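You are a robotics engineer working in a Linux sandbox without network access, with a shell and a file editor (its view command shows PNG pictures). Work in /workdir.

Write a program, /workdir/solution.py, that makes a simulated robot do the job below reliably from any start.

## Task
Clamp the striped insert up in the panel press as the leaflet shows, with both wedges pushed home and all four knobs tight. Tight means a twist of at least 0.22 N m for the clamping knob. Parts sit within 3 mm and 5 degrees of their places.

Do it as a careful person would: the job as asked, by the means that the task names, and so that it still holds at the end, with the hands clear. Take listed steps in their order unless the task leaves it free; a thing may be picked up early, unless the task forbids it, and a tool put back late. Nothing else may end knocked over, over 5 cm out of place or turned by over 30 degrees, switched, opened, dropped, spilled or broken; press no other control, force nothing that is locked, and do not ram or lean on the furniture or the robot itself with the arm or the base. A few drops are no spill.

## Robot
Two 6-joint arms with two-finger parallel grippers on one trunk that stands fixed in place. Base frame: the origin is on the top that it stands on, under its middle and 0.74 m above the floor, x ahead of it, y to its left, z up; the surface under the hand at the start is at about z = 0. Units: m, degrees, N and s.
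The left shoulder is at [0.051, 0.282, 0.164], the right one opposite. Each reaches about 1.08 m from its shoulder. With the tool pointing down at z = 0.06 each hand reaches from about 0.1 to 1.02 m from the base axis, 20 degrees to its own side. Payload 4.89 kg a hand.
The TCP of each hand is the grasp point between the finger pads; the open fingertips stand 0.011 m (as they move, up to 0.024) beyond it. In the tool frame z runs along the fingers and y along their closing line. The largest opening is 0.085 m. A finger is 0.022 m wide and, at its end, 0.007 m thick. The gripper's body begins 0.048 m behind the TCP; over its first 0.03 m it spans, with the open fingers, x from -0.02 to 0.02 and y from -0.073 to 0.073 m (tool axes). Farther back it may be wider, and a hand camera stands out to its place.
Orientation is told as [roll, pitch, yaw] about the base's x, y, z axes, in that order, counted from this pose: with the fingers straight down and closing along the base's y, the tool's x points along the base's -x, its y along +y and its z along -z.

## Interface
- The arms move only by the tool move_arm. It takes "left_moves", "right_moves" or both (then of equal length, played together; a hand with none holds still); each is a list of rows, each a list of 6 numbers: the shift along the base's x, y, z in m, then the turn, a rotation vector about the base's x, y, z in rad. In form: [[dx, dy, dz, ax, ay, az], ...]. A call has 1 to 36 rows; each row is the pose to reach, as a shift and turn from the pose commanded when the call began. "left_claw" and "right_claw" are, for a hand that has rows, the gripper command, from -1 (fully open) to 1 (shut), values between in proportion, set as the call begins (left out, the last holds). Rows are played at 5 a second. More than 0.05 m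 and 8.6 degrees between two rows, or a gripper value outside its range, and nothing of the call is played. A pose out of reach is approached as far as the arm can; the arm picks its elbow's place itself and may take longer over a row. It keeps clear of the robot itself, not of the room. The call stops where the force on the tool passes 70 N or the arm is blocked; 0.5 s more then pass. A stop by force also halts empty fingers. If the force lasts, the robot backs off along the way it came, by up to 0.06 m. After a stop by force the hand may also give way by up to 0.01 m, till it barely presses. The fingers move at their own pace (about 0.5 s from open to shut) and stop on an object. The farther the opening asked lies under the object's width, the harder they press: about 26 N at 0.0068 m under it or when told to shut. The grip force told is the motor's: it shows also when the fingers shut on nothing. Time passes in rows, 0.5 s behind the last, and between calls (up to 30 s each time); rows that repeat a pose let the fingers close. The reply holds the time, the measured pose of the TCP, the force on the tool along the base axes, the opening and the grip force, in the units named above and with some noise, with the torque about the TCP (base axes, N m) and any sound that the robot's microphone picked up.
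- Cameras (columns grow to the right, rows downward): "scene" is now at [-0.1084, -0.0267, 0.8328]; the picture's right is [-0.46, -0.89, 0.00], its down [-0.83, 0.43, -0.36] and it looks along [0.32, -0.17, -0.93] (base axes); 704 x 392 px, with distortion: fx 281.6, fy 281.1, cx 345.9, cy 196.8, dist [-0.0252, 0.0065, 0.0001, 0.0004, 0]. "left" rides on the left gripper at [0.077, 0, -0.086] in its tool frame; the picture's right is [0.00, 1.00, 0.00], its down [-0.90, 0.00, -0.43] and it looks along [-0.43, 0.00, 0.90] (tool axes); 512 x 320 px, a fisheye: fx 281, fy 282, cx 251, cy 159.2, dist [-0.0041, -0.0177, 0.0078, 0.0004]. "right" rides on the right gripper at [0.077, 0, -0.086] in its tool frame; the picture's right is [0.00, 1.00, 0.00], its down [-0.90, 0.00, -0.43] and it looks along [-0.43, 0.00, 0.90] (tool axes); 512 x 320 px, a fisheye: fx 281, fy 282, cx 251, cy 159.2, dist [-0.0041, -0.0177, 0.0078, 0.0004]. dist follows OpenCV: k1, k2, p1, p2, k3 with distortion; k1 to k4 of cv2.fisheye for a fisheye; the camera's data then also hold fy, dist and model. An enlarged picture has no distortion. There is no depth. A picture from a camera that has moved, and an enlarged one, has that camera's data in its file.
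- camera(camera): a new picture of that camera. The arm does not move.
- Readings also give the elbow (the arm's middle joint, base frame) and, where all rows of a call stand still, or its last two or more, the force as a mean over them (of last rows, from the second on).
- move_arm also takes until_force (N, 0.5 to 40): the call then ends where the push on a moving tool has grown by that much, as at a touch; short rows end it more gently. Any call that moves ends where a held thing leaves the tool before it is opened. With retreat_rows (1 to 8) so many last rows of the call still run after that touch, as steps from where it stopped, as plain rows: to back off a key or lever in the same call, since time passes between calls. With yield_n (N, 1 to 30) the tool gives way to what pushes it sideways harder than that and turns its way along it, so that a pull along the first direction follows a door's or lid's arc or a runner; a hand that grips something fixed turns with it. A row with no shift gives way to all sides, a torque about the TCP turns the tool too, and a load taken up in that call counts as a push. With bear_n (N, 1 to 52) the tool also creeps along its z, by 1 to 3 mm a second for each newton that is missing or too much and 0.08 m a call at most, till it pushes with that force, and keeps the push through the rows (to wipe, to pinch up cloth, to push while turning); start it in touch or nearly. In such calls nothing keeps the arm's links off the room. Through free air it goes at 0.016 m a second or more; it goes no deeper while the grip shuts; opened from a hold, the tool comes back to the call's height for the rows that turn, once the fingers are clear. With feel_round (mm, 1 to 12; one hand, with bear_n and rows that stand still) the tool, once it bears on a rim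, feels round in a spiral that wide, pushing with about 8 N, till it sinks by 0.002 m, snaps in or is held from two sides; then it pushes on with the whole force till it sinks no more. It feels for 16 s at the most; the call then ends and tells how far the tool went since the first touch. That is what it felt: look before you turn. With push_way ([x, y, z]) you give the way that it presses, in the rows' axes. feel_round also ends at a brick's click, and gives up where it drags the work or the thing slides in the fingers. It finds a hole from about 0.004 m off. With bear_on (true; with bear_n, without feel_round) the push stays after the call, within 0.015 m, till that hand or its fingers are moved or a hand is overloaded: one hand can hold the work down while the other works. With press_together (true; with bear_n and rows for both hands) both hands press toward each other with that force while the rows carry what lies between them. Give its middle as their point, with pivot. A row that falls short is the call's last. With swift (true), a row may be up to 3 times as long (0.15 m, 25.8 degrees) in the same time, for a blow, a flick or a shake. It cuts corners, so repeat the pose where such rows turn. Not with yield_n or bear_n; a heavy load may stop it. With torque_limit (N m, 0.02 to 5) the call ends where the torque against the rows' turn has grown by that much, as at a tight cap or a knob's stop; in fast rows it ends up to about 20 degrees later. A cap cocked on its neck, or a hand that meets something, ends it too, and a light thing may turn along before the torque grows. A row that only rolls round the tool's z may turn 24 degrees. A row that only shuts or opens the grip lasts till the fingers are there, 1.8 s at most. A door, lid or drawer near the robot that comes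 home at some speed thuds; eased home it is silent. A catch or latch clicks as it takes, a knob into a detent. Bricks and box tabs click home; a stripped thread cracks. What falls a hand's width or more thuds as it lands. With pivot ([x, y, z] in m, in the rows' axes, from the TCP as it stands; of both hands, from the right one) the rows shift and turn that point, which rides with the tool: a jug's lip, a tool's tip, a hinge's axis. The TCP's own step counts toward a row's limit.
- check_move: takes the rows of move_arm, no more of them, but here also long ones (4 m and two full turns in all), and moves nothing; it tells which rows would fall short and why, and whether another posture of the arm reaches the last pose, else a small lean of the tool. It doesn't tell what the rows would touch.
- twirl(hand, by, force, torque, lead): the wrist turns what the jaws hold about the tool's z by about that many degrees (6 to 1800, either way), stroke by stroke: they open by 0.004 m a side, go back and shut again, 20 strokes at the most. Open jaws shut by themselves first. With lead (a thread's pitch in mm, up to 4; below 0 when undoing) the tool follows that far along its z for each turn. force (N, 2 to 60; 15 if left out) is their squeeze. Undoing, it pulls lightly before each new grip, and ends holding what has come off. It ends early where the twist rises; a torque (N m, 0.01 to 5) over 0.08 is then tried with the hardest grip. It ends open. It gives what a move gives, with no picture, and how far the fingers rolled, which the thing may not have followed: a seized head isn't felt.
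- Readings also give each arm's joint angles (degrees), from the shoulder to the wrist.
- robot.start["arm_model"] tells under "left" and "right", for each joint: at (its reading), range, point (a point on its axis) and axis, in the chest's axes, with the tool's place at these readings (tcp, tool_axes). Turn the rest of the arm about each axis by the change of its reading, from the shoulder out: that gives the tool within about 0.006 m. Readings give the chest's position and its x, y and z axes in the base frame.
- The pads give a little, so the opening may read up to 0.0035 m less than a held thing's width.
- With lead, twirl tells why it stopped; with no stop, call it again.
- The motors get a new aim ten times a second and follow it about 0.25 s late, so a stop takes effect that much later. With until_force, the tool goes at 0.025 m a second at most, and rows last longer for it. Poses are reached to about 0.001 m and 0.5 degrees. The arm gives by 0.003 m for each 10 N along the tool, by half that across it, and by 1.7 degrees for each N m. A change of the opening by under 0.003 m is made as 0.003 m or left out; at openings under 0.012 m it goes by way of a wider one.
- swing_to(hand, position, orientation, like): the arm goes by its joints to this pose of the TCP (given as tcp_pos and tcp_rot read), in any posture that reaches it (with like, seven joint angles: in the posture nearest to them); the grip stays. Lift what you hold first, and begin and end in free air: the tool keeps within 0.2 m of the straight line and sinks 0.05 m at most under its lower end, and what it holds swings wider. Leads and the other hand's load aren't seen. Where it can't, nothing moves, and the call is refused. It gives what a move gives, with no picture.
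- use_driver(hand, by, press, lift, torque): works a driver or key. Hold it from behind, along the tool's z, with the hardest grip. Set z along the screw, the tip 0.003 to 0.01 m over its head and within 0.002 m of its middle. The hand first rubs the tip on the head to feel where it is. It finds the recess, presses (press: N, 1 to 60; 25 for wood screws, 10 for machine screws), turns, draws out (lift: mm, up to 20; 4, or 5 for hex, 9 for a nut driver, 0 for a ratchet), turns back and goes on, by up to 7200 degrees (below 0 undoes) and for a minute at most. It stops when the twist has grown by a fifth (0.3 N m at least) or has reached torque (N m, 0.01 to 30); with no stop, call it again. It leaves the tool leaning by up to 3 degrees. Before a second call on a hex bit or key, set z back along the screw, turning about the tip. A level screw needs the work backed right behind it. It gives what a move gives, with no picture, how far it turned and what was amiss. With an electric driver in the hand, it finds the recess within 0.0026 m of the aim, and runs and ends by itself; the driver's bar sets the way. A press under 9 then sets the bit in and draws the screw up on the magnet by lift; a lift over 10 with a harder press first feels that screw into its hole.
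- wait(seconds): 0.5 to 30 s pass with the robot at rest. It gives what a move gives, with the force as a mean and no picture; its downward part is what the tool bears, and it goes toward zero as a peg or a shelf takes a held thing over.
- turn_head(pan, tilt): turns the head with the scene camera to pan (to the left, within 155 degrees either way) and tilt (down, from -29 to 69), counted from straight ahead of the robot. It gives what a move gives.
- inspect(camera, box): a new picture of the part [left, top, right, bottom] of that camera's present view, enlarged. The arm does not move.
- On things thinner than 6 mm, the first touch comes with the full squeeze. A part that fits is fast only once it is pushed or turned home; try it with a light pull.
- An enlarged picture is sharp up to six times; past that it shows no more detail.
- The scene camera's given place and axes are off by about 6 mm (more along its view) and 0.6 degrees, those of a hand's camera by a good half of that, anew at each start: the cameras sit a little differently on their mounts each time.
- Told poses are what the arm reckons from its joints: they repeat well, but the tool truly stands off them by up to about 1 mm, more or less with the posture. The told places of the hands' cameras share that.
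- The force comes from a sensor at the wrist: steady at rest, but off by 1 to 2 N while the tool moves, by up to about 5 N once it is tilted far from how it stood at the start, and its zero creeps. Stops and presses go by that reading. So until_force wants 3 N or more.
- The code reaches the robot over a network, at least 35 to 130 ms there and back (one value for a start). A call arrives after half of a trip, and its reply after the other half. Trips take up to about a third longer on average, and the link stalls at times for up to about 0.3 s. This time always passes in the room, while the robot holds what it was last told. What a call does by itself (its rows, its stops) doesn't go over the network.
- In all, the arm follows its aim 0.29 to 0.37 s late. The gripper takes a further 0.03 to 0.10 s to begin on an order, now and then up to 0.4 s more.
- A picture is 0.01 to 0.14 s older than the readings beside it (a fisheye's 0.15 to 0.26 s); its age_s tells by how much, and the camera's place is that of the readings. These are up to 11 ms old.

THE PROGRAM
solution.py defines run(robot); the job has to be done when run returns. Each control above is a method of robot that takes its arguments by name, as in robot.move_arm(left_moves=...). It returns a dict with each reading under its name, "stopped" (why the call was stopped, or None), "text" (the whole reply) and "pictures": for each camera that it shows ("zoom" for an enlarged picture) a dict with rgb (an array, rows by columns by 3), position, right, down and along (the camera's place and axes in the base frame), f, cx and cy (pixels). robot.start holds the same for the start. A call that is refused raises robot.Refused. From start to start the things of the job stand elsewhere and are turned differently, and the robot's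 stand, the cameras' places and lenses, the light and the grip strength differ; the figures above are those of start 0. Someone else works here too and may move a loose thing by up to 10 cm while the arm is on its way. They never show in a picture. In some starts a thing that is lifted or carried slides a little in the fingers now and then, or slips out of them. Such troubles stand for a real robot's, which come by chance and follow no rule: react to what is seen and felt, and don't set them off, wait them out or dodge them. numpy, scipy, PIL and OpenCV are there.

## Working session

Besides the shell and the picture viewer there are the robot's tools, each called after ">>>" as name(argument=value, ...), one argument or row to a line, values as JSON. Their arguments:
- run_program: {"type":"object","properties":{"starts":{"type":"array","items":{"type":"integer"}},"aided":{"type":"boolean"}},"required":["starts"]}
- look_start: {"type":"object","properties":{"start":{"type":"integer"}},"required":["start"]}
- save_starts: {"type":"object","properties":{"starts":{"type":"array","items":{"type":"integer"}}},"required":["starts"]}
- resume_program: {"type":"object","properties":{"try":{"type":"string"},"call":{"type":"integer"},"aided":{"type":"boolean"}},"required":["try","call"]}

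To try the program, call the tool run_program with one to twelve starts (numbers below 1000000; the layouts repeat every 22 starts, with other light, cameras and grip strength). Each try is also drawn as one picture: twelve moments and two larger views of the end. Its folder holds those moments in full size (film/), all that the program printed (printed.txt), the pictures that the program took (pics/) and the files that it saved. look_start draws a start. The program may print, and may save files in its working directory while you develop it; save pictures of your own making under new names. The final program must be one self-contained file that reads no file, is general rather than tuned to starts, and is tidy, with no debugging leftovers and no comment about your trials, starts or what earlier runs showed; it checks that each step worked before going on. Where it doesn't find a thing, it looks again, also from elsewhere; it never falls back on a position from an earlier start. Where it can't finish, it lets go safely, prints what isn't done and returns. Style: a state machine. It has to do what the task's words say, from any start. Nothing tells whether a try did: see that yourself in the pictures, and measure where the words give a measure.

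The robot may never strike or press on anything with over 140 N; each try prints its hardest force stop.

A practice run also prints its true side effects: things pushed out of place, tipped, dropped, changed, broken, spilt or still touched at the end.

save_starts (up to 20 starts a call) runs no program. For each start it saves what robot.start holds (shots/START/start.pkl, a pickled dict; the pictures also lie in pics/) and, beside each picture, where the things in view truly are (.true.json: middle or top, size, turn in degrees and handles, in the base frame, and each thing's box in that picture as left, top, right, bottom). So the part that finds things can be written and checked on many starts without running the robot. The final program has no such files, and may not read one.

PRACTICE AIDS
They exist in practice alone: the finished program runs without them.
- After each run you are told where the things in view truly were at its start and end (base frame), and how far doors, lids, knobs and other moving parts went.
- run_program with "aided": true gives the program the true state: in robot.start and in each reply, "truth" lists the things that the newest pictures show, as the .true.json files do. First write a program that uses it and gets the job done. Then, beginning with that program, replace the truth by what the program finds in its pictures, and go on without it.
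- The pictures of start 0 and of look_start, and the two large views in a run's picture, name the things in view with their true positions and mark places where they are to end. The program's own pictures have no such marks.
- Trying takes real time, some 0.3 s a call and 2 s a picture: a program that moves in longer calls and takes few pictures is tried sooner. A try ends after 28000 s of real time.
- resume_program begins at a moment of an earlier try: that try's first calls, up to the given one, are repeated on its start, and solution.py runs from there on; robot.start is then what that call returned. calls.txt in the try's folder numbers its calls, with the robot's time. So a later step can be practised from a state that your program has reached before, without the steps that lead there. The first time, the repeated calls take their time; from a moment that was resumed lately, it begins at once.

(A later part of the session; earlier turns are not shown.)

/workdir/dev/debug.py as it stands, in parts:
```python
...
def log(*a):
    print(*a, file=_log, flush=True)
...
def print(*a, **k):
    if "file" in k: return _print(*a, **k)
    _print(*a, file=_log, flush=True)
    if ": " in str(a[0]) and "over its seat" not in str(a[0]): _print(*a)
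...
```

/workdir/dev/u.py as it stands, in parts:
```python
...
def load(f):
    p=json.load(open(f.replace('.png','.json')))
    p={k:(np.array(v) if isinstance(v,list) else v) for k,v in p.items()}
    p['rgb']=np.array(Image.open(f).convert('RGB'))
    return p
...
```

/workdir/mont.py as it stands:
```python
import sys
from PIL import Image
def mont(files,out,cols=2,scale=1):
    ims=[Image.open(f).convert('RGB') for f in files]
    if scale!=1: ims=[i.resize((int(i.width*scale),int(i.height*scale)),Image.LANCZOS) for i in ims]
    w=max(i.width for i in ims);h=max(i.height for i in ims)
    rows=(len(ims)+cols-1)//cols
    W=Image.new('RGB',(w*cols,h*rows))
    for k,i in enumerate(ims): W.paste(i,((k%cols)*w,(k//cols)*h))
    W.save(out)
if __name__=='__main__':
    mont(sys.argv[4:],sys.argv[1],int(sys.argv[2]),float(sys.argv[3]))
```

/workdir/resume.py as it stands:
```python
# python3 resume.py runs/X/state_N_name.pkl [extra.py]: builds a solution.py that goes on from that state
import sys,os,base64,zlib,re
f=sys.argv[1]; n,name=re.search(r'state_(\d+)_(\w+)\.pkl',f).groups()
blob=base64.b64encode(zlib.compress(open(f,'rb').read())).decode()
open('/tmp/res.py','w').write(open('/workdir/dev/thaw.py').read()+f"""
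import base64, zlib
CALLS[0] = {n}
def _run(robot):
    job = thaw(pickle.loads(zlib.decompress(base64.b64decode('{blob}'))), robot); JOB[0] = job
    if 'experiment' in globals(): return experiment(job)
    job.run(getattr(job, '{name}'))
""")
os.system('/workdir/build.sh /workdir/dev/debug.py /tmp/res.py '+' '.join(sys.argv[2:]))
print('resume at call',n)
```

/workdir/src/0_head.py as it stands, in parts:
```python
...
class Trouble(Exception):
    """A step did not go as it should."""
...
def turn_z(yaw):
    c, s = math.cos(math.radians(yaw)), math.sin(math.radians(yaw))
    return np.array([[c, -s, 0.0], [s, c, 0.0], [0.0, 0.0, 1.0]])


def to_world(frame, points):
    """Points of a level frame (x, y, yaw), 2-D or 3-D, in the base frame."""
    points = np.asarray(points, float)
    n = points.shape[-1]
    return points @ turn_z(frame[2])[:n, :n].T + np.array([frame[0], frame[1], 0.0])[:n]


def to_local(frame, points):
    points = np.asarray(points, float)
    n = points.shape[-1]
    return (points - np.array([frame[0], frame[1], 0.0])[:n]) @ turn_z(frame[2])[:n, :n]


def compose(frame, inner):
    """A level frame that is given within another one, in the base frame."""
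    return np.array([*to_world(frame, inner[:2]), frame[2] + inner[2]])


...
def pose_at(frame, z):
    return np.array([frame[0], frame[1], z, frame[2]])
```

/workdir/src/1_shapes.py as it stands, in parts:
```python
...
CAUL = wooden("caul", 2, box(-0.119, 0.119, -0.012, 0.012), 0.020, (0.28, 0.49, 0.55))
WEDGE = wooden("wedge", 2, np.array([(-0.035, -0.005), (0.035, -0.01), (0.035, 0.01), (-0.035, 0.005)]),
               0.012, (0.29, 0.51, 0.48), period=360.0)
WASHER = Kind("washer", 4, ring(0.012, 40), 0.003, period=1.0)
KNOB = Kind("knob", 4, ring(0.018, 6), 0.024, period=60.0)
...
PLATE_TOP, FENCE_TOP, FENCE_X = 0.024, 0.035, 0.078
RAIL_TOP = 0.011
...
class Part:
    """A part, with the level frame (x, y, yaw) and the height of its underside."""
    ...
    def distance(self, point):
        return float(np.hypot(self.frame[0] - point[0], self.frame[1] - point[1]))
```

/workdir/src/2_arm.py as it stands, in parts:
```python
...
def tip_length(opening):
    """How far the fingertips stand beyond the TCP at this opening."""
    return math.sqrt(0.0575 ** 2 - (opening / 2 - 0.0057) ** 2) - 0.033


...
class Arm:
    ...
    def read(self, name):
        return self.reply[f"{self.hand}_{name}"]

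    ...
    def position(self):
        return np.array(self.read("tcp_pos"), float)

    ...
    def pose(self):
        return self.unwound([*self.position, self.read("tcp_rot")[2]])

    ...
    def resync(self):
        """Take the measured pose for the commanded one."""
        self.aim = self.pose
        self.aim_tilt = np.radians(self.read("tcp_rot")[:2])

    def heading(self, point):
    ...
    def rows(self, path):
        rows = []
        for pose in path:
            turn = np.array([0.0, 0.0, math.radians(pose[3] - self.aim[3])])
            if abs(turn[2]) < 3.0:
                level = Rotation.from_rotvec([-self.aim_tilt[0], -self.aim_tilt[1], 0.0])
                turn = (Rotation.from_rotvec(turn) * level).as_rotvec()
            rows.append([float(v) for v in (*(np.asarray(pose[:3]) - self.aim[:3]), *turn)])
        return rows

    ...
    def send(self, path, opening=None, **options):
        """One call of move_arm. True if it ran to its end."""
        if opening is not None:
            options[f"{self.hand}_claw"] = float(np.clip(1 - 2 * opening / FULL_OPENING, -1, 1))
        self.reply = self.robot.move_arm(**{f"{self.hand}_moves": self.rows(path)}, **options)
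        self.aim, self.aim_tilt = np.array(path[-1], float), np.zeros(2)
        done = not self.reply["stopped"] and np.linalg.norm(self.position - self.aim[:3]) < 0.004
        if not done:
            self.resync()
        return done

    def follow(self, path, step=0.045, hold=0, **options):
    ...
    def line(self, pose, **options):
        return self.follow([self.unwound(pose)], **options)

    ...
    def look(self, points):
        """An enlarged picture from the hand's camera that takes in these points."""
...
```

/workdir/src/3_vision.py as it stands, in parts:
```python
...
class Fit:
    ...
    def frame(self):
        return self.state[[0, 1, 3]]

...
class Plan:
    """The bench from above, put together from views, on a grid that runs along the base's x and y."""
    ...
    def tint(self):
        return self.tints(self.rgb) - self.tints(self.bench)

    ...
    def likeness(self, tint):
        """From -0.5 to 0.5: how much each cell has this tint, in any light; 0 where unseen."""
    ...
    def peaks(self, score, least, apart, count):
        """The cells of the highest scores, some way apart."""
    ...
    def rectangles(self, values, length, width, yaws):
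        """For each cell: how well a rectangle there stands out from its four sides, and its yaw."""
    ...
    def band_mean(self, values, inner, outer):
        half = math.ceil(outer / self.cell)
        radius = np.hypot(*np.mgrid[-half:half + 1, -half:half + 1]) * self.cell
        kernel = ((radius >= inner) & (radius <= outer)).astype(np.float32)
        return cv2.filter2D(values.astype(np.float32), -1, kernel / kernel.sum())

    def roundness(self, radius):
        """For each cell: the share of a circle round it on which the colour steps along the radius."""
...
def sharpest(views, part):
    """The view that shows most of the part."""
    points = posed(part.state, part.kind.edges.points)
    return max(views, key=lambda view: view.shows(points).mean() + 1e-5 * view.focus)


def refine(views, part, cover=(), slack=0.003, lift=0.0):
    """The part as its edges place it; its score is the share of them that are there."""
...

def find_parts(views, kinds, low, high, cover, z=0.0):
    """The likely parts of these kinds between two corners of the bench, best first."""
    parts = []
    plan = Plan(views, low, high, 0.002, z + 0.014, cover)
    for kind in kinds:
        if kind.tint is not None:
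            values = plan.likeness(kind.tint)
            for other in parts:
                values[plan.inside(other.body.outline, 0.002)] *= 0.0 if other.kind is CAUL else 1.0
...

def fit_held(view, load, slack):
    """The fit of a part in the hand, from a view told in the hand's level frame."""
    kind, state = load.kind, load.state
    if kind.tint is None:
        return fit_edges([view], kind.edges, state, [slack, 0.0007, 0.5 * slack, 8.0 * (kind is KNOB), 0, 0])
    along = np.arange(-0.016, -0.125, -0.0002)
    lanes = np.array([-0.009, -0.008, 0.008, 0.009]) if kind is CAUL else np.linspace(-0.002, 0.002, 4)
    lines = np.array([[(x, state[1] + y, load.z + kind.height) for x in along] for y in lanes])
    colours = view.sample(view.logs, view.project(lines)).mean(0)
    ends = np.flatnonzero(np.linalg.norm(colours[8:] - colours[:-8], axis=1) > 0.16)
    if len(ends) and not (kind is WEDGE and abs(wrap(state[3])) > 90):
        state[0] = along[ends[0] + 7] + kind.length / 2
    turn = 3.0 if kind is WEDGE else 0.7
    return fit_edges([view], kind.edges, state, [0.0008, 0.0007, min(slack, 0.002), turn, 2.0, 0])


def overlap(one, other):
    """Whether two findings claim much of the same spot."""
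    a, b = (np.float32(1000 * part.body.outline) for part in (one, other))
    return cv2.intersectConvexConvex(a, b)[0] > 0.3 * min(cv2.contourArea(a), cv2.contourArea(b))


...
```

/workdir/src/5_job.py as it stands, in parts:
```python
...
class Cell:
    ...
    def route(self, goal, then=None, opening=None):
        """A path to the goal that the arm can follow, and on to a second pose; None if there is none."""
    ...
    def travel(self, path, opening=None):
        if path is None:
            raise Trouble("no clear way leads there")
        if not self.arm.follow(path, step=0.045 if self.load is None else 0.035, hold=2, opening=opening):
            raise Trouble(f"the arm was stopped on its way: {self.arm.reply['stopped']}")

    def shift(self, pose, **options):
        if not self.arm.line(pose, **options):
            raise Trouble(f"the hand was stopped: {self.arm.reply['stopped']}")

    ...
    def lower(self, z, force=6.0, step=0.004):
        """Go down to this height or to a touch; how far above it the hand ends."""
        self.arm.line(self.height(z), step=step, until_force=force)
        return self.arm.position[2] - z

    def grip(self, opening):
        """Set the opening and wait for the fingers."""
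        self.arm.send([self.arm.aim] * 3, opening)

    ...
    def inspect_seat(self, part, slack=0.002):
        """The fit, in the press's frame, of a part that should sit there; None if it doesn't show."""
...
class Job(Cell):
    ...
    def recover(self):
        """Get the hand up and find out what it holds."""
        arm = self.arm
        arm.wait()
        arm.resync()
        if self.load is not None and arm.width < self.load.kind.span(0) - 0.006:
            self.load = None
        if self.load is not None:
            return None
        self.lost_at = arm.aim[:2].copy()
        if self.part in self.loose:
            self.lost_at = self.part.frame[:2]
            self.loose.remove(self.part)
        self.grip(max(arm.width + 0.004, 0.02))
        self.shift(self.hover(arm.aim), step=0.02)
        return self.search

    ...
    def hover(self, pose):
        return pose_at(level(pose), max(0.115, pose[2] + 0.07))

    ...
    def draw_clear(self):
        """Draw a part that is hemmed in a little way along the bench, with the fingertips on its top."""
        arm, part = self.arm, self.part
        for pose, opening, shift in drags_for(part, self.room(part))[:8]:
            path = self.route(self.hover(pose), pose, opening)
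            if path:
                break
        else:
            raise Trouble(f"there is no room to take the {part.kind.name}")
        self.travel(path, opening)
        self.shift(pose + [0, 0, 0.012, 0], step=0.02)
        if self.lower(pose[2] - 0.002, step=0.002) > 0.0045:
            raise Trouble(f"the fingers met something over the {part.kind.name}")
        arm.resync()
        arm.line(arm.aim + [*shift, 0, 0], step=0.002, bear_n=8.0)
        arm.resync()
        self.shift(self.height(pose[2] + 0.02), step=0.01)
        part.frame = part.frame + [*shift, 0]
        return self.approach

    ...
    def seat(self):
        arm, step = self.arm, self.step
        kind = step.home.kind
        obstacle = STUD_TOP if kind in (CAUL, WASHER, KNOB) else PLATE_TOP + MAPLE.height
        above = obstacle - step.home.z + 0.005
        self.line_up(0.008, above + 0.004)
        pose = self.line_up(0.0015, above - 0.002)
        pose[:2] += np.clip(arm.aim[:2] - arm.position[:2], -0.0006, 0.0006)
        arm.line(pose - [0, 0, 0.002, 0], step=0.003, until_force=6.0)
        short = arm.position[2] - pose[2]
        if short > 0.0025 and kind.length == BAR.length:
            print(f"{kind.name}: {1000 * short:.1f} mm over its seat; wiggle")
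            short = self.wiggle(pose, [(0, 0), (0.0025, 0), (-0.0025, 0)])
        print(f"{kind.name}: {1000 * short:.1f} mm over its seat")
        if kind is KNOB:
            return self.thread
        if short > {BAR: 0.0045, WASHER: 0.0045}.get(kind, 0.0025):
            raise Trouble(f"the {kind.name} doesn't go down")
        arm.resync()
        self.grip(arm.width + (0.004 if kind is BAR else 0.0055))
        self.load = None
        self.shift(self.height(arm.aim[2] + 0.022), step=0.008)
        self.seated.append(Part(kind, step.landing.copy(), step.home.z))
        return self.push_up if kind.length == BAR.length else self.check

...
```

View /tmp/a.png

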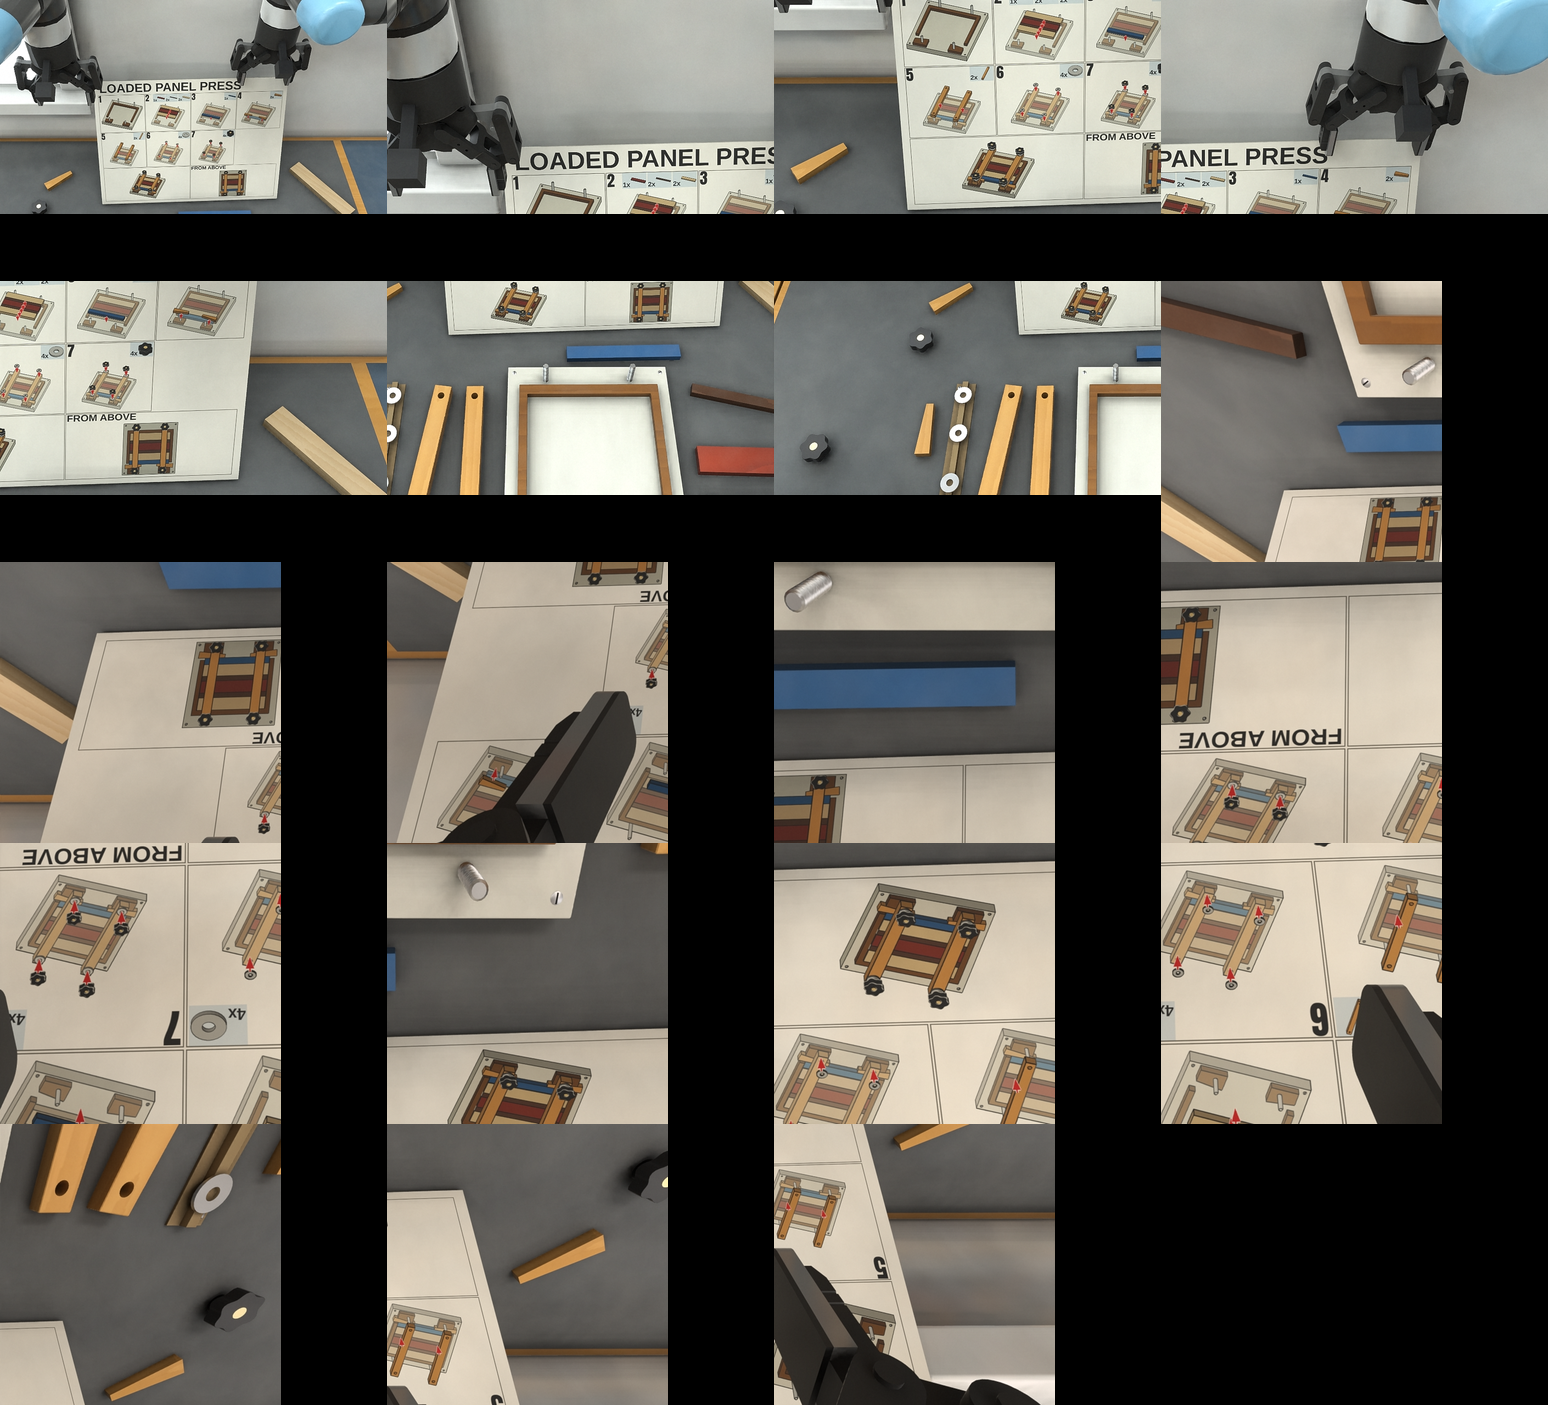

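```bash
cd /workdir && python3 - <<'E'
import re
p='src/2_arm.py'; s=open(p).read()
s=s.replace('''        self.aim = self.pose
        self.aim_tilt = np.radians(self.read("tcp_rot")[:2])
''','''        roll, pitch, yaw = self.read("tcp_rot")
        self.aim, self.aim_tilt = self.pose, turn_z(yaw) @ np.radians([roll, pitch, 0.0])

    def settle(self):
        """In free air: make up for what the commanded pose has strayed from the measured one."""
        if np.linalg.norm(self.position - self.aim[:3]) > 0.001 or abs(np.array(self.read("tcp_rot")[:2])).max() > 0.45:
            self.resync()
''')
s=s.replace('''            turn = np.array([0.0, 0.0, math.radians(pose[3] - self.aim[3])])
            if abs(turn[2]) < 3.0:
                level = Rotation.from_rotvec([-self.aim_tilt[0], -self.aim_tilt[1], 0.0])
                turn = (Rotation.from_rotvec(turn) * level).as_rotvec()
''','''            turn = np.array([0.0, 0.0, math.radians(pose[3] - self.aim[3])])
            if abs(turn[2]) < 3.0:
                turn = (Rotation.from_rotvec(turn) * Rotation.from_rotvec(-self.aim_tilt)).as_rotvec()
''')
s=s.replace('''        self.aim, self.aim_tilt = np.array(path[-1], float), np.zeros(2)
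        done = not self.reply["stopped"] and np.linalg.norm(self.position - self.aim[:3]) < 0.004
        if not done:
            self.resync()
        return done
''','''        self.aim, self.aim_tilt = np.array(path[-1], float), np.zeros(3)
        done = not self.reply["stopped"] and np.linalg.norm(self.position - self.aim[:3]) < 0.012
        if not done or "bear_n" in options:
            self.resync()
        return done
''')
open(p,'w').write(s)

p='src/3_vision.py'; s=open(p).read()
old=s[s.index('def find_parts('):s.index('def fit_held(')]
new='''def guess_parts(views, kind, low, high, cover, z):
    """Rough places at which the bench, seen from above, looks like a part of this kind."""
    if kind.tint is not None:
        plan = Plan(views, low, high, 0.002, z + kind.height - 0.001, cover)
        width, step = (0.015, 10) if kind is WEDGE else (kind.width, 3)
        score, yaws = plan.rectangles(plan.likeness(kind.tint), kind.length, width, np.arange(0, 180, step))
        return [Part(kind, np.array([*plan.xy[cell], yaws[cell]]), z, score[cell])
                for cell in plan.peaks(score, 0.4, 0.015, kind.count + 5)]
    plan = Plan(views, low, high, 0.001, z + kind.height, cover)
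    if kind is WASHER:
        score = 0.6 * plan.roundness(0.012) + 0.4 * plan.roundness(0.00425)
    else:
        plain = (plan.tint[..., 2] < 0.15) & (abs(plan.tint[..., :2]).max(-1) < 0.13) & plan.known
        score = plan.roundness(0.005) * plan.band_mean(plain, 0.008, 0.014) ** 2
    return [Part(kind, np.array([*plan.xy[cell], 0.0]), z, score[cell])
            for cell in plan.peaks(score, 0.55, 0.02, kind.count + 2)]


def find_parts(views, kinds, low, high, cover):
    """The likely parts of these kinds between two corners of the bench, best first."""
    parts = []
    for kind in kinds:
        found = []
        taken = [other.body for other in parts if other.kind is CAUL]
        for guess in guess_parts(views, kind, low, high, [*cover, *taken], RAIL_TOP if kind is WASHER else 0.0):
            part = refine([sharpest(views, guess)], guess, cover)
            if part.score > (0.35 if kind is KNOB else 0.5) and part.distance(guess.frame) < 0.015:
                part.score = (part.score + guess.score) / 2
                found.append(part)
        for part in sorted(found, key=lambda p: -p.score):
            if not any(overlap(part, other) for other in parts):
                parts.append(part)
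    return sorted(parts, key=lambda p: -p.score)


'''
s=s.replace(old,new)
open(p,'w').write(s)
p='src/5_job.py'; s=open(p).read()
s=s.replace('''            raise Trouble(f"the arm was stopped on its way: {self.arm.reply['stopped']}")
''','''            raise Trouble(f"the arm was stopped on its way: {self.arm.reply['stopped']}")
        self.arm.settle()
''')
s=s.replace('''        arm.resync()
        arm.line(arm.aim + [*shift, 0, 0], step=0.002, bear_n=8.0)
        arm.resync()
''','''        arm.line(arm.aim + [*shift, 0, 0], step=0.002, bear_n=8.0)
''')
s=s.replace('''        arm.resync()
        self.grip(arm.width + (0.004''','''        self.grip(arm.width + (0.004''')
open(p,'w').write(s)
E
cat dev/t_survey.py
cat > dev/exp5.py <<'E'

def experiment(job):
    r, arm = job.robot, job.arm
    for a in job.arms: a.resync()
    P = job.press
    def go(x, y, z, yaw, op=None):
        job.travel(job.route(pose_at(compose(P, (x, y, yaw)), z)), op)
    def scene(pt, half=45):
        p = r.camera(camera="scene")["pictures"]["scene"]
        d = np.array(pt) - p["position"]
        u = p["cx"] + p["f"] * (d @ p["right"]) / (d @ p["along"]); v = p["cy"] + p["f"] * (d @ p["down"]) / (d @ p["along"])
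        r.inspect(camera="scene", box=[int(max(0, u - 1.8 * half)), int(max(0, v - half)), int(u + 1.8 * half), int(v + half)])
    r.turn_head(pan=0, tilt=35)
    for yaw in (90, 0):
        go(0.1, 0.1, 0.3, yaw, 0.03); scene(arm.position + [0, 0, 0.12], 70)
    r.turn_head(pan=0, tilt=62)
    # leaflet's view from above
    go(0.17, -0.1, 0.13, 0, 0.085)
    r.camera(camera=arm.hand)
    arm.look(to_world(P, np.array([(0.19, -0.16, 0.0), (0.19, -0.05, 0), (0.24, -0.16, 0.07), (0.24, -0.05, 0.07)])))
    # bracket
    job.travel(job.route(np.array([0.14, 0.03, 0.075, 180.0])), 0.085)
    r.camera(camera=arm.hand)
    wedges = [p for p in job.seated if p.kind is WEDGE]
    def push(w, force):
        side = math.copysign(1.0, w.frame[1]); z = PLATE_TOP + 0.004 + tip_length(0.0)
        out = abs(w.frame[1]) + 0.035
        go(-0.082, side * (out + 0.017), z + 0.02, 90, 0.0); job.lower(z)
        for y in np.arange(min(out + 0.006, 0.103), 0.085, -0.001):
            arm.line(pose_at(compose(P, (-0.082, side * (y + 0.011), 90)), z), step=0.003, hold=1)
            got = side * to_local(P, arm.position[:2])[1] - 0.011
            F = side * arm.force[1]
            log("PUSH", side, round(y * 1000, 1), round(got * 1000, 2), arm.force)
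            if F > force: break
        w.frame = np.array([-0.0795, side * (got - 0.035), side * 94.09])
        job.shift(pose_at(compose(P, (-0.082, side * (got + 0.02), 90)), z), step=0.01)
        job.shift(job.hover(arm.aim), step=0.03)
    def both():
        go(-0.05, 0.0, 0.14, 0, 0.085)
        for w in wedges:
            f = job.inspect_seat(w, 0.002); log("SEEN", f and f.state)
    for force in (4, 10, 20):
        for w in wedges: push(w, force)
        both()
E
python3 resume.py runs/013_start2/state_265_drive_wedges.pkl dev/exp5.py
```

```text
from lib import *
for d in sys.argv[1:]:
    s=int(d.split('start')[1]);t0=time.time()
    V=[View(load(f)) for f in sorted(glob.glob(d+'/pics/*zoom.png'))[:4]]
    f=find_press(V);t1=time.time()
    for v in V: v.mount[:3]=v.told_axes@[0,0,-f.state[2]]
    cover=[p.placed(f.frame) for p in PRESS_BODY]+[Prism(box(-.12,.073,-.027,.027),0,.107)]
    P=find_parts(V,KINDS,(-.12,-.62),(.72,.62),cover)
    print(s,f.state[:4],round(f.support,2),'t',round(t1-t0,1),round(time.time()-t1,1))
    T=truth(s);o=''
    for k in KINDS:
        o+=' '+k.name[:4]+':'
        for p in P:
            if p.kind is k:
                t=min((t for t in T if k.name in t['name']),key=lambda t:p.distance(t['centre']))
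                dd=p.distance(t['centre'])
                o+=f"{p.score:.2f}"+(f"/{wrap(p.frame[2]-t['yaw']-(90 if k is CAUL else 0),k.period):.0f} " if dd<.025 else f"@{p.frame[0]:.2f},{p.frame[1]:.2f} ")
    print(o)
resume at call 265
```

>>> resume_program(
  try="013_start2",
  call=265,
)

```text
start 2: the program ran to its end; ended at 568 s after 134 calls; force stops 0; side effects: none; picture: runs/014_start2/film.png
truly, at the start (base frame, m): maple stave middle [0.205, -0.328, 0.007], turned -86.0 degrees; walnut strip middle [0.255, -0.352, 0.007], turned -90.0 degrees; padauk stave middle [0.303, -0.344, 0.007], turned -93.0 degrees; walnut strip middle [0.371, -0.38, 0.007], turned -83.0 degrees; maple stave middle [0.426, -0.356, 0.007], turned 92.0 degrees; pressure bar middle [0.474, -0.352, 0.006], turned -90.0 degrees; wedge middle [0.22, 0.211, 0.006], turned 22.0 degrees; caul middle [0.362, 0.013, 0.01], turned -88.0 degrees; wedge middle [0.56, 0.21, 0.006], turned -76.0 degrees; caul middle [0.325, 0.108, 0.01], turned -90.0 degrees; thick washer middle [0.21, 0.158, 0.013], turned -90.0 degrees; thick washer middle [0.282, 0.156, 0.013], turned -93.0 degrees; thick washer middle [0.33, 0.158, 0.013], turned -90.0 degrees; thick washer middle [0.401, 0.157, 0.013], turned -87.0 degrees; clamping knob middle [0.161, 0.312, 0.012], turned 116.0 degrees; clamping knob middle [0.351, 0.212, 0.012], turned 96.0 degrees
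truly, at the end (base frame, m): maple stave middle [0.27, -0.12, 0.031], turned -90.0 degrees; walnut strip middle [0.294, -0.121, 0.031], turned -90.0 degrees; padauk stave middle [0.317, -0.12, 0.031], turned -90.0 degrees; pressure bar middle [0.243, -0.121, 0.03], turned -90.0 degrees; wedge middle [0.226, -0.178, 0.031], turned -94.0 degrees; caul middle [0.362, 0.013, 0.01], turned -88.0 degrees; wedge middle [0.226, -0.064, 0.03], turned 94.0 degrees; caul middle [0.325, 0.108, 0.01], turned -90.0 degrees; thick washer middle [0.21, 0.158, 0.013], turned -90.0 degrees; thick washer middle [0.282, 0.156, 0.013], turned -93.0 degrees; thick washer middle [0.33, 0.158, 0.013], turned -90.0 degrees; thick washer middle [0.401, 0.157, 0.013], turned -87.0 degrees; clamping knob middle [0.161, 0.312, 0.012], turned 116.0 degrees; clamping knob middle [0.351, 0.212, 0.012], turned 96.0 degrees; clamping knob middle [0.101, 0.139, 0.012], turned -6.0 degrees; clamping knob middle [0.457, 0.254, 0.012], turned 121.0 degrees
```

```bash
cd /workdir; grep -E "PUSH|SEEN" runs/014_start2/log.txt | cut -c1-100; ls runs/014_start2/pics | grep png | tail -16 | tr '\n' ' '
```

```text
PUSH -1.0 103.0 103.74 [ 0.9 -0.8 -0.2]
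PUSH -1.0 102.0 102.83 [ 0.9 -0.5  0.2]
PUSH -1.0 101.0 101.83 [ 0.5 -0.7  0.2]
PUSH -1.0 100.0 100.93 [ 0.4 -0.5  0. ]
PUSH -1.0 99.0 99.24 [ 0.7 -2.3 -0.5]
PUSH -1.0 98.0 98.74 [ 0.8 -3.  -0.4]
PUSH -1.0 97.0 98.54 [ 0.6 -4.2 -0.5]
PUSH 1.0 103.0 102.46 [0.3 0.  0.1]
PUSH 1.0 102.0 101.06 [ 0.5 -0.3 -0.2]
PUSH 1.0 101.0 100.26 [ 0.5  0.1 -0.1]
PUSH 1.0 100.0 99.36 [0.8 0.8 0.1]
PUSH 1.0 99.0 98.56 [0.9 1.2 0.3]
PUSH 1.0 98.0 98.26 [0.8 3.2 0.6]
PUSH 1.0 97.0 96.86 [0.9 3.9 0.7]
PUSH 1.0 96.0 96.76 [1.  3.7 1.2]
PUSH 1.0 95.0 96.36 [3.1 6.5 0.9]
SEEN [ -0.0792  -0.0635   0.0235 -94.0731  -0.0372   0.    ]
SEEN [-0.0789  0.062   0.0236 94.0163  0.0813  0.    ]
PUSH -1.0 103.0 103.53 [ 0.7 -0.4  0.1]
PUSH -1.0 102.0 102.64 [ 0.6 -0.3  0. ]
PUSH -1.0 101.0 101.43 [ 0.3 -0.4  0. ]
PUSH -1.0 100.0 100.74 [ 0.7 -0.4  0. ]
PUSH -1.0 99.0 99.74 [ 0.2 -0.2 -0.1]
PUSH -1.0 98.0 98.64 [ 0.3 -0.8 -0.2]
PUSH -1.0 97.0 97.73 [ 0.6 -2.  -0.3]
PUSH -1.0 96.0 97.03 [ 0.5 -3.8 -0.3]
PUSH -1.0 95.0 96.54 [ 0.8 -5.3 -0.4]
PUSH -1.0 94.0 96.14 [ 0.6 -5.9 -0.6]
PUSH -1.0 93.0 95.34 [ 0.8 -7.6  0. ]
PUSH -1.0 92.0 95.24 [ 0.8 -7.3 -0.1]
PUSH -1.0 91.0 94.34 [  0.5 -10.1  -0.3]
PUSH 1.0 102.4 101.87 [ 0.5 -0.4  0.3]
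PUSH 1.0 101.4 100.87 [ 0.8 -0.3  0. ]
PUSH 1.0 100.4 99.77 [0.8 0.  0.1]
PUSH 1.0 99.4 98.87 [ 0.6 -0.3 -0.4]
PUSH 1.0 98.4 97.87 [ 0.5 -0.5 -0.2]
PUSH 1.0 97.4 97.17 [0.9 0.6 0.4]
PUSH 1.0 96.4 96.37 [0.7 1.5 0.2]
PUSH 1.0 95.4 95.77 [0.3 2.2 0.2]
PUSH 1.0 94.4 94.97 [0.5 3.6 0.5]
PUSH 1.0 93.4 94.57 [0.5 6.4 1.5]
PUSH 1.0 92.4 94.07 [0.2 7.2 1.7]
PUSH 1.0 91.4 93.57 [0.5 9.2 2.2]
PUSH 1.0 90.4 93.36 [ 0.6 12.2  3.3]
SEEN [ -0.0787  -0.0608   0.0242 -93.9718  -0.331    0.    ]
SEEN [-0.0783  0.0589  0.0238 93.9942  0.1614  0.    ]
PUSH -1.0 100.3 100.43 [ 0.3 -0.3  0.1]
PUSH -1.0 99.3 99.43 [ 0.5 -0.5  0.3]
PUSH -1.0 98.3 98.33 [ 0.6 -0.5  0. ]
PUSH -1.0 97.3 97.54 [ 0.7 -0.5  0.2]
PUSH -1.0 96.3 96.63 [ 0.8 -0.6 -0.1]
PUSH -1.0 95.3 95.93 [ 0.6 -2.7 -0.2]
PUSH -1.0 94.3 95.43 [ 0.7 -3.3 -0.1]
PUSH -1.0 93.3 94.93 [ 0.8 -4.2 -0.5]
PUSH -1.0 92.3 94.23 [ 0.6 -6.  -0.8]
PUSH -1.0 91.3 93.64 [ 0.3 -6.5  1.4]
PUSH -1.0 90.3 93.44 [ 0.3 -9.9  0.5]
PUSH -1.0 89.3 92.84 [  0.6 -12.8   0. ]
PUSH -1.0 88.3 92.44 [  0.8 -13.9   0. ]
PUSH -1.0 87.3 91.84 [  1.2 -15.7  -0.1]
PUSH -1.0 86.3 91.34 [  1.3 -16.9  -0.2]
PUSH -1.0 85.3 90.94 [  3.8 -19.9  -0.4]
PUSH 1.0 99.4 99.06 [ 0.4 -0.3  0.7]
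PUSH 1.0 98.4 97.97 [ 0.5 -0.5  0.1]
PUSH 1.0 97.4 96.97 [ 0.7 -0.3  0.2]
PUSH 1.0 96.4 95.77 [0.8 0.  0. ]
PUSH 1.0 95.4 95.16 [0.9 0.8 0.2]
PUSH 1.0 94.4 94.46 [1.1 2.  0.3]
PUSH 1.0 93.4 93.87 [0.9 2.4 0.4]
PUSH 1.0 92.4 92.66 [0.9 3.9 0.6]
PUSH 1.0 91.4 91.96 [1.  5.4 1.2]
PUSH 1.0 90.4 91.76 [0.7 6.7 1.2]
PUSH 1.0 89.4 91.46 [0.8 9.6 1.9]
PUSH 1.0 88.4 91.26 [ 0.7 10.2  2. ]
PUSH 1.0 87.4 91.06 [ 0.7 13.2  2.4]
PUSH 1.0 86.4 90.66 [ 0.2 16.1  3.2]
PUSH 1.0 85.4 90.36 [ 3.2 19.4  3.4]
SEEN [ -0.0784  -0.0578   0.0245 -93.9173  -0.5372   0.    ]
SEEN [-0.0781  0.0564  0.0234 94.0422  0.1276  0.    ]
301_zoom.png 305_scene.png 306_zoom.png 309_scene.png 310_zoom.png 314_left.png 315_zoom.png 319_left.png 351_zoom.png 352_zoom.png 393_zoom.png 394_zoom.png 439_zoom.png 440_zoom.png 
```

```bash
cd /workdir && d=runs/014_start2/pics; python3 mont.py /tmp/a.png 3 1.0 $d/306_zoom.png $d/310_zoom.png $d/319_left.png $d/314_left.png $d/315_zoom.png $d/440_zoom.png
```

```text
(no output)
```

View /tmp/a.png

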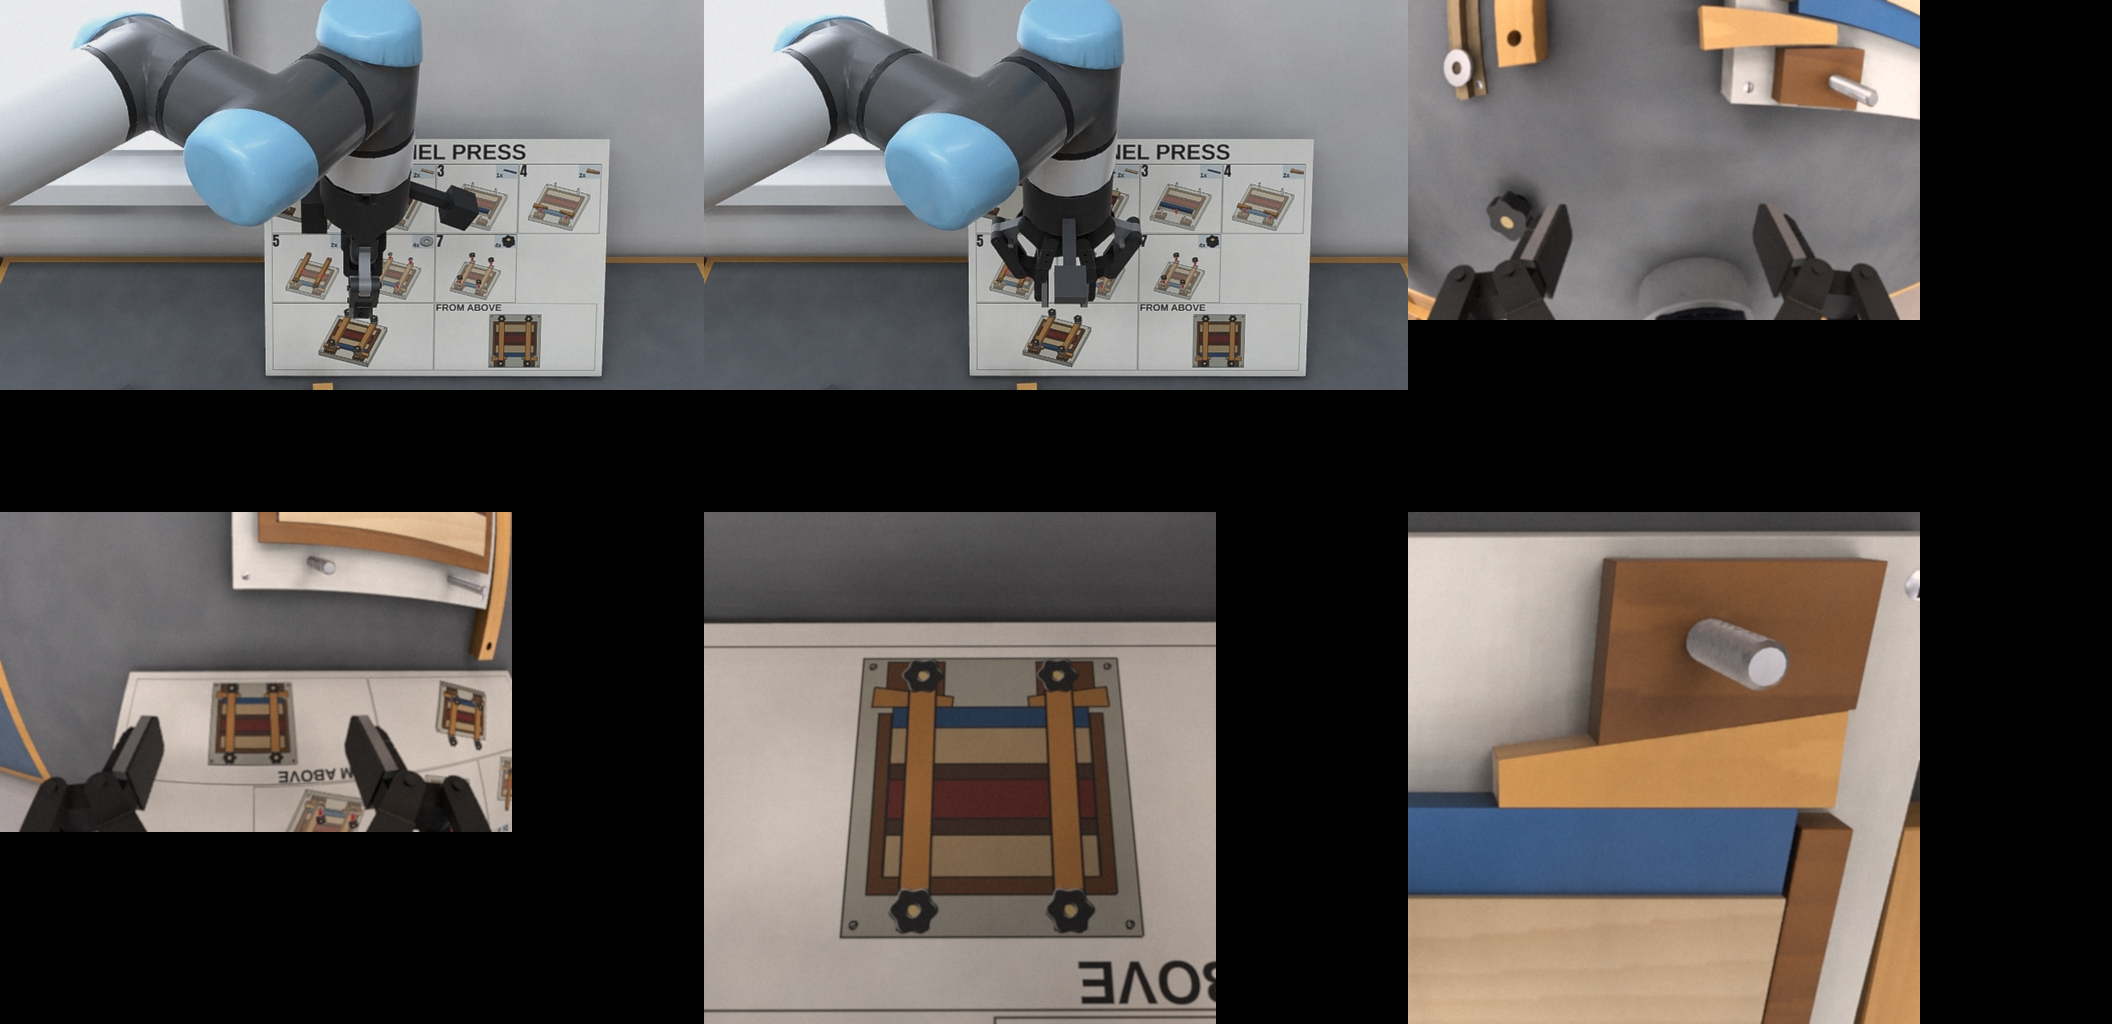

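```bash
cd /workdir && python3 - <<'E'
import cv2,numpy as np
from PIL import Image
from scipy import ndimage
im=np.array(Image.open('runs/014_start2/pics/315_zoom.png').convert('RGB')).astype('f4')
g=im.mean(2)
def line(pts,axis):
    out=[]
    for p in pts:
        if axis==0: xs=np.arange(p[0]-4,p[0]+4.01,.1); pr=ndimage.map_coordinates(g,[xs*0+p[1],xs],order=3); out.append((xs[pr.argmin()],p[1]))
        else: ys=np.arange(p[1]-4,p[1]+4.01,.1); pr=ndimage.map_coordinates(g,[ys,ys*0+p[0]],order=3); out.append((p[0],ys[pr.argmin()]))
    vx,vy,x,y=cv2.fitLine(np.array(out,'f4'),cv2.DIST_HUBER,0,.01,.01).ravel(); return np.cross([x,y,1],[x+vx,y+vy,1])
C=np.array([(159,146),(413,146),(440,425),(136,425)],float)
Ls=[line(np.linspace(C[i],C[(i+1)%4],40)[2:-2],(i+1)%2) for i in range(4)]
Q=np.array([np.cross(Ls[i-1],Ls[i]) for i in range(4)]);Q=Q[:,:2]/Q[:,2:];print(Q)
S=5;D=np.array([(-114,-122),(114,-122),(114,124),(-114,124)],float)*S+[600,650]
H=cv2.getPerspectiveTransform(Q.astype('f4'),D.astype('f4'))
R=cv2.warpPerspective(im,H,(1200,1300),flags=cv2.INTER_CUBIC)
Image.fromarray(np.clip(R*1.4,0,255).astype('u1')[:600]).save('/tmp/a.png')
G=R[...,0]
def mins(pr,o):
    pr=ndimage.gaussian_filter1d(pr,1); i=np.flatnonzero((pr[1:-1]<pr[:-2])&(pr[1:-1]<=pr[2:]))+1
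    return [round((k-o)/S,1) for k in i if min(pr[max(0,k-10):k].max(),pr[k:k+10].max())-pr[k]>6]
for x in (-114,-87,-80,-75,-62,-35,60,86): print(x,mins(G[650+x*S-4:650+x*S+5].mean(0),600))
for y in (0,-30,30,-80,80,-92,92,-99,99): print('y',y,mins(G[:,600+y*S-4:600+y*S+5].mean(1),650))
E
```

```text
[[159.59930533 149.68144623]
 [412.18416486 146.79837422]
 [438.78576464 423.92740058]
 [136.36111746 424.74880541]]
-114 [np.float64(-114.0), np.float64(-106.4), np.float64(-91.2), np.float64(-41.2), np.float64(42.2), np.float64(91.6), np.float64(102.6), np.float64(107.0), np.float64(114.0)]
-87 [np.float64(-114.0), np.float64(-102.8), np.float64(-71.6), np.float64(-47.2), np.float64(-41.2), np.float64(42.2), np.float64(48.2), np.float64(72.2), np.float64(102.8), np.float64(114.0)]
-80 [np.float64(-114.0), np.float64(-103.4), np.float64(-71.6), np.float64(-47.8), np.float64(-32.8), np.float64(33.6), np.float64(48.6), np.float64(72.2), np.float64(103.2), np.float64(114.0)]
-75 [np.float64(-113.8), np.float64(-72.0), np.float64(-47.4), np.float64(-33.2), np.float64(34.0), np.float64(48.4), np.float64(72.4), np.float64(103.4), np.float64(114.0)]
-62 [np.float64(-114.0), np.float64(-96.6), np.float64(85.2), np.float64(96.8), np.float64(114.0)]
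-35 [np.float64(-114.0), np.float64(-96.6), np.float64(-85.6), np.float64(-71.6), np.float64(-47.8), np.float64(48.6), np.float64(72.2), np.float64(86.0), np.float64(96.8), np.float64(114.0)]
60 [np.float64(-114.0), np.float64(-96.6), np.float64(-85.6), np.float64(-71.6), np.float64(-47.8), np.float64(48.6), np.float64(72.2), np.float64(86.0), np.float64(96.8), np.float64(114.0)]
86 [np.float64(-114.0), np.float64(-96.6), np.float64(-71.8), np.float64(-47.6), np.float64(48.2), np.float64(72.6), np.float64(97.0), np.float64(114.0)]
y 0 [np.float64(-124.2), np.float64(-18.6), np.float64(-5.8), np.float64(42.6), np.float64(78.4), np.float64(91.4), np.float64(124.0)]
y -30 [np.float64(-124.4), np.float64(-18.8), np.float64(-5.8), np.float64(29.8), np.float64(42.4), np.float64(78.2), np.float64(91.2), np.float64(124.0)]
y 30 [np.float64(-123.8), np.float64(-18.4), np.float64(42.6), np.float64(78.4), np.float64(91.4), np.float64(124.0)]
y -80 [np.float64(-125.0), np.float64(-120.8), np.float64(-92.8), np.float64(-19.2), np.float64(-6.4), np.float64(42.2), np.float64(78.2), np.float64(91.2), np.float64(124.0)]
y 80 [np.float64(-123.2), np.float64(-119.0), np.float64(-91.4), np.float64(-18.0), np.float64(-5.6), np.float64(30.0), np.float64(42.8), np.float64(78.6), np.float64(91.6), np.float64(103.6), np.float64(124.0)]
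y -92 [np.float64(-125.0), np.float64(-94.4), np.float64(-75.2), np.float64(-67.8), np.float64(91.2), np.float64(124.0)]
y 92 [np.float64(-123.0), np.float64(-93.2), np.float64(-73.6), np.float64(-66.6), np.float64(91.6), np.float64(124.0)]
y -99 [np.float64(-125.0), np.float64(-94.8), np.float64(-75.2), np.float64(124.0)]
y 99 [np.float64(-123.0), np.float64(-93.0), np.float64(-73.6), np.float64(124.0)]
```

View /tmp/a.png

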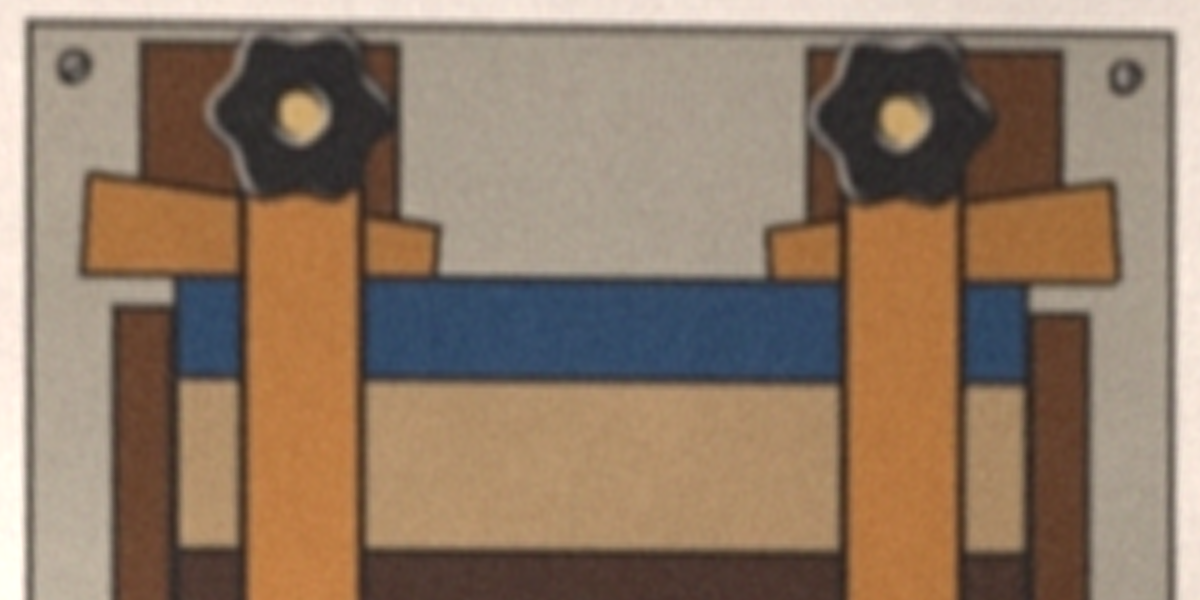

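```bash
cd /workdir
grep -h -E "inspect_seat|pushed to|over its seat" runs/013_start{0,17}/log.txt | cut -c1-110 | head -44; python3 -c "
import json;d=json.load(open('shots/0/pics/000_scene.true.json'));print([k for k in d], d['things'][0], {k for t in d['things'] for k in t})"
```

```text
maple stave: -0.3 mm over its seat
pushed to -0.0 F [-10.3  -0.2   0.8]
   fit inspect_seat d [-0.47  0.24 -0.05  0.05  0.04  0.  ] sup 0.95 138
walnut strip: -0.8 mm over its seat
pushed to -0.4 F [-10.3  -0.8   2.1]
   fit inspect_seat d [-0.73  0.59  0.81 -0.01  0.    0.  ] sup 0.67 121
padauk stave: -1.2 mm over its seat
pushed to -0.0 F [-10.    0.2   2.3]
   fit inspect_seat d [ 1.3   0.   -6.38  0.01  0.57  0.  ] sup 1.0 91
walnut strip: -1.0 mm over its seat
pushed to 0.4 F [-11.1   0.    2.6]
   fit inspect_seat d [ 0.22  0.3  -0.88 -0.06  0.17  0.  ] sup 1.0 88
maple stave: -0.3 mm over its seat
pushed to 0.2 F [-12.2   0.    2.2]
   fit inspect_seat d [ 0.01 -0.25 -0.43  0.01 -0.12  0.  ] sup 1.0 134
pressure bar: 4.4 mm over its seat; wiggle
pressure bar: 3.8 mm over its seat
pushed to 0.9 F [-6.1 -0.1  1.2]
   fit inspect_seat d [ 0.3  -0.13 -0.3   0.05  0.03  0.  ] sup 1.0 86
wedge: -1.0 mm over its seat
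   fit inspect_seat d [-0.29  0.09  0.17 -0.18  0.05  0.  ] sup 1.0 90
maple stave: -1.2 mm over its seat
pushed to -0.1 F [-11.2  -0.1   2.8]
   fit inspect_seat d [ 0.03  0.06 -0.48 -0.02  0.    0.  ] sup 0.99 138
walnut strip: -1.9 mm over its seat
pushed to 0.0 F [-9.8 -0.6  2.4]
   fit inspect_seat d [-0.1   0.09 -2.37  0.04 -0.07  0.  ] sup 1.0 97
padauk stave: 8.0 mm over its seat; wiggle
padauk stave: -0.7 mm over its seat
pushed to 0.1 F [-11.5  -0.5   2.7]
   fit inspect_seat d [-0.25  0.19 -0.99  0.02 -0.04  0.  ] sup 0.7 138
walnut strip: -0.9 mm over its seat
pushed to 0.3 F [-9.5  0.5  1.8]
   fit inspect_seat d [ 0.39  0.13 -0.42  0.2   0.42  0.  ] sup 0.99 126
maple stave: -0.0 mm over its seat
pushed to 0.7 F [-8.5  0.7  2.9]
   fit inspect_seat d [ 0.26  0.54 -0.71 -0.   -0.09  0.  ] sup 0.99 145
pressure bar: 5.2 mm over its seat; wiggle
pressure bar: 3.7 mm over its seat
pushed to 1.2 F [-8.9  0.3  2.1]
   fit inspect_seat d [-0.12  1.   -0.29 -0.01  0.    0.  ] sup 1.0 86
wedge: -0.2 mm over its seat
   fit inspect_seat d [-0.61 -0.12 -0.09  0.18  0.21  0.  ] sup 1.0 90
['time_s', 'things'] {'name': 'maple stave', 'centre': [0.202, -0.32, 0.007], 'size': [0.17, 0.034, 0.014], 'yaw': 131.0, 'tilt': 0, 'foot_top_z': [0.0, 0.014], 'box': [369, 146, 396, 193]} {'tilt', 'name', 'foot_top_z', 'box', 'size', 'centre', 'yaw'}
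```

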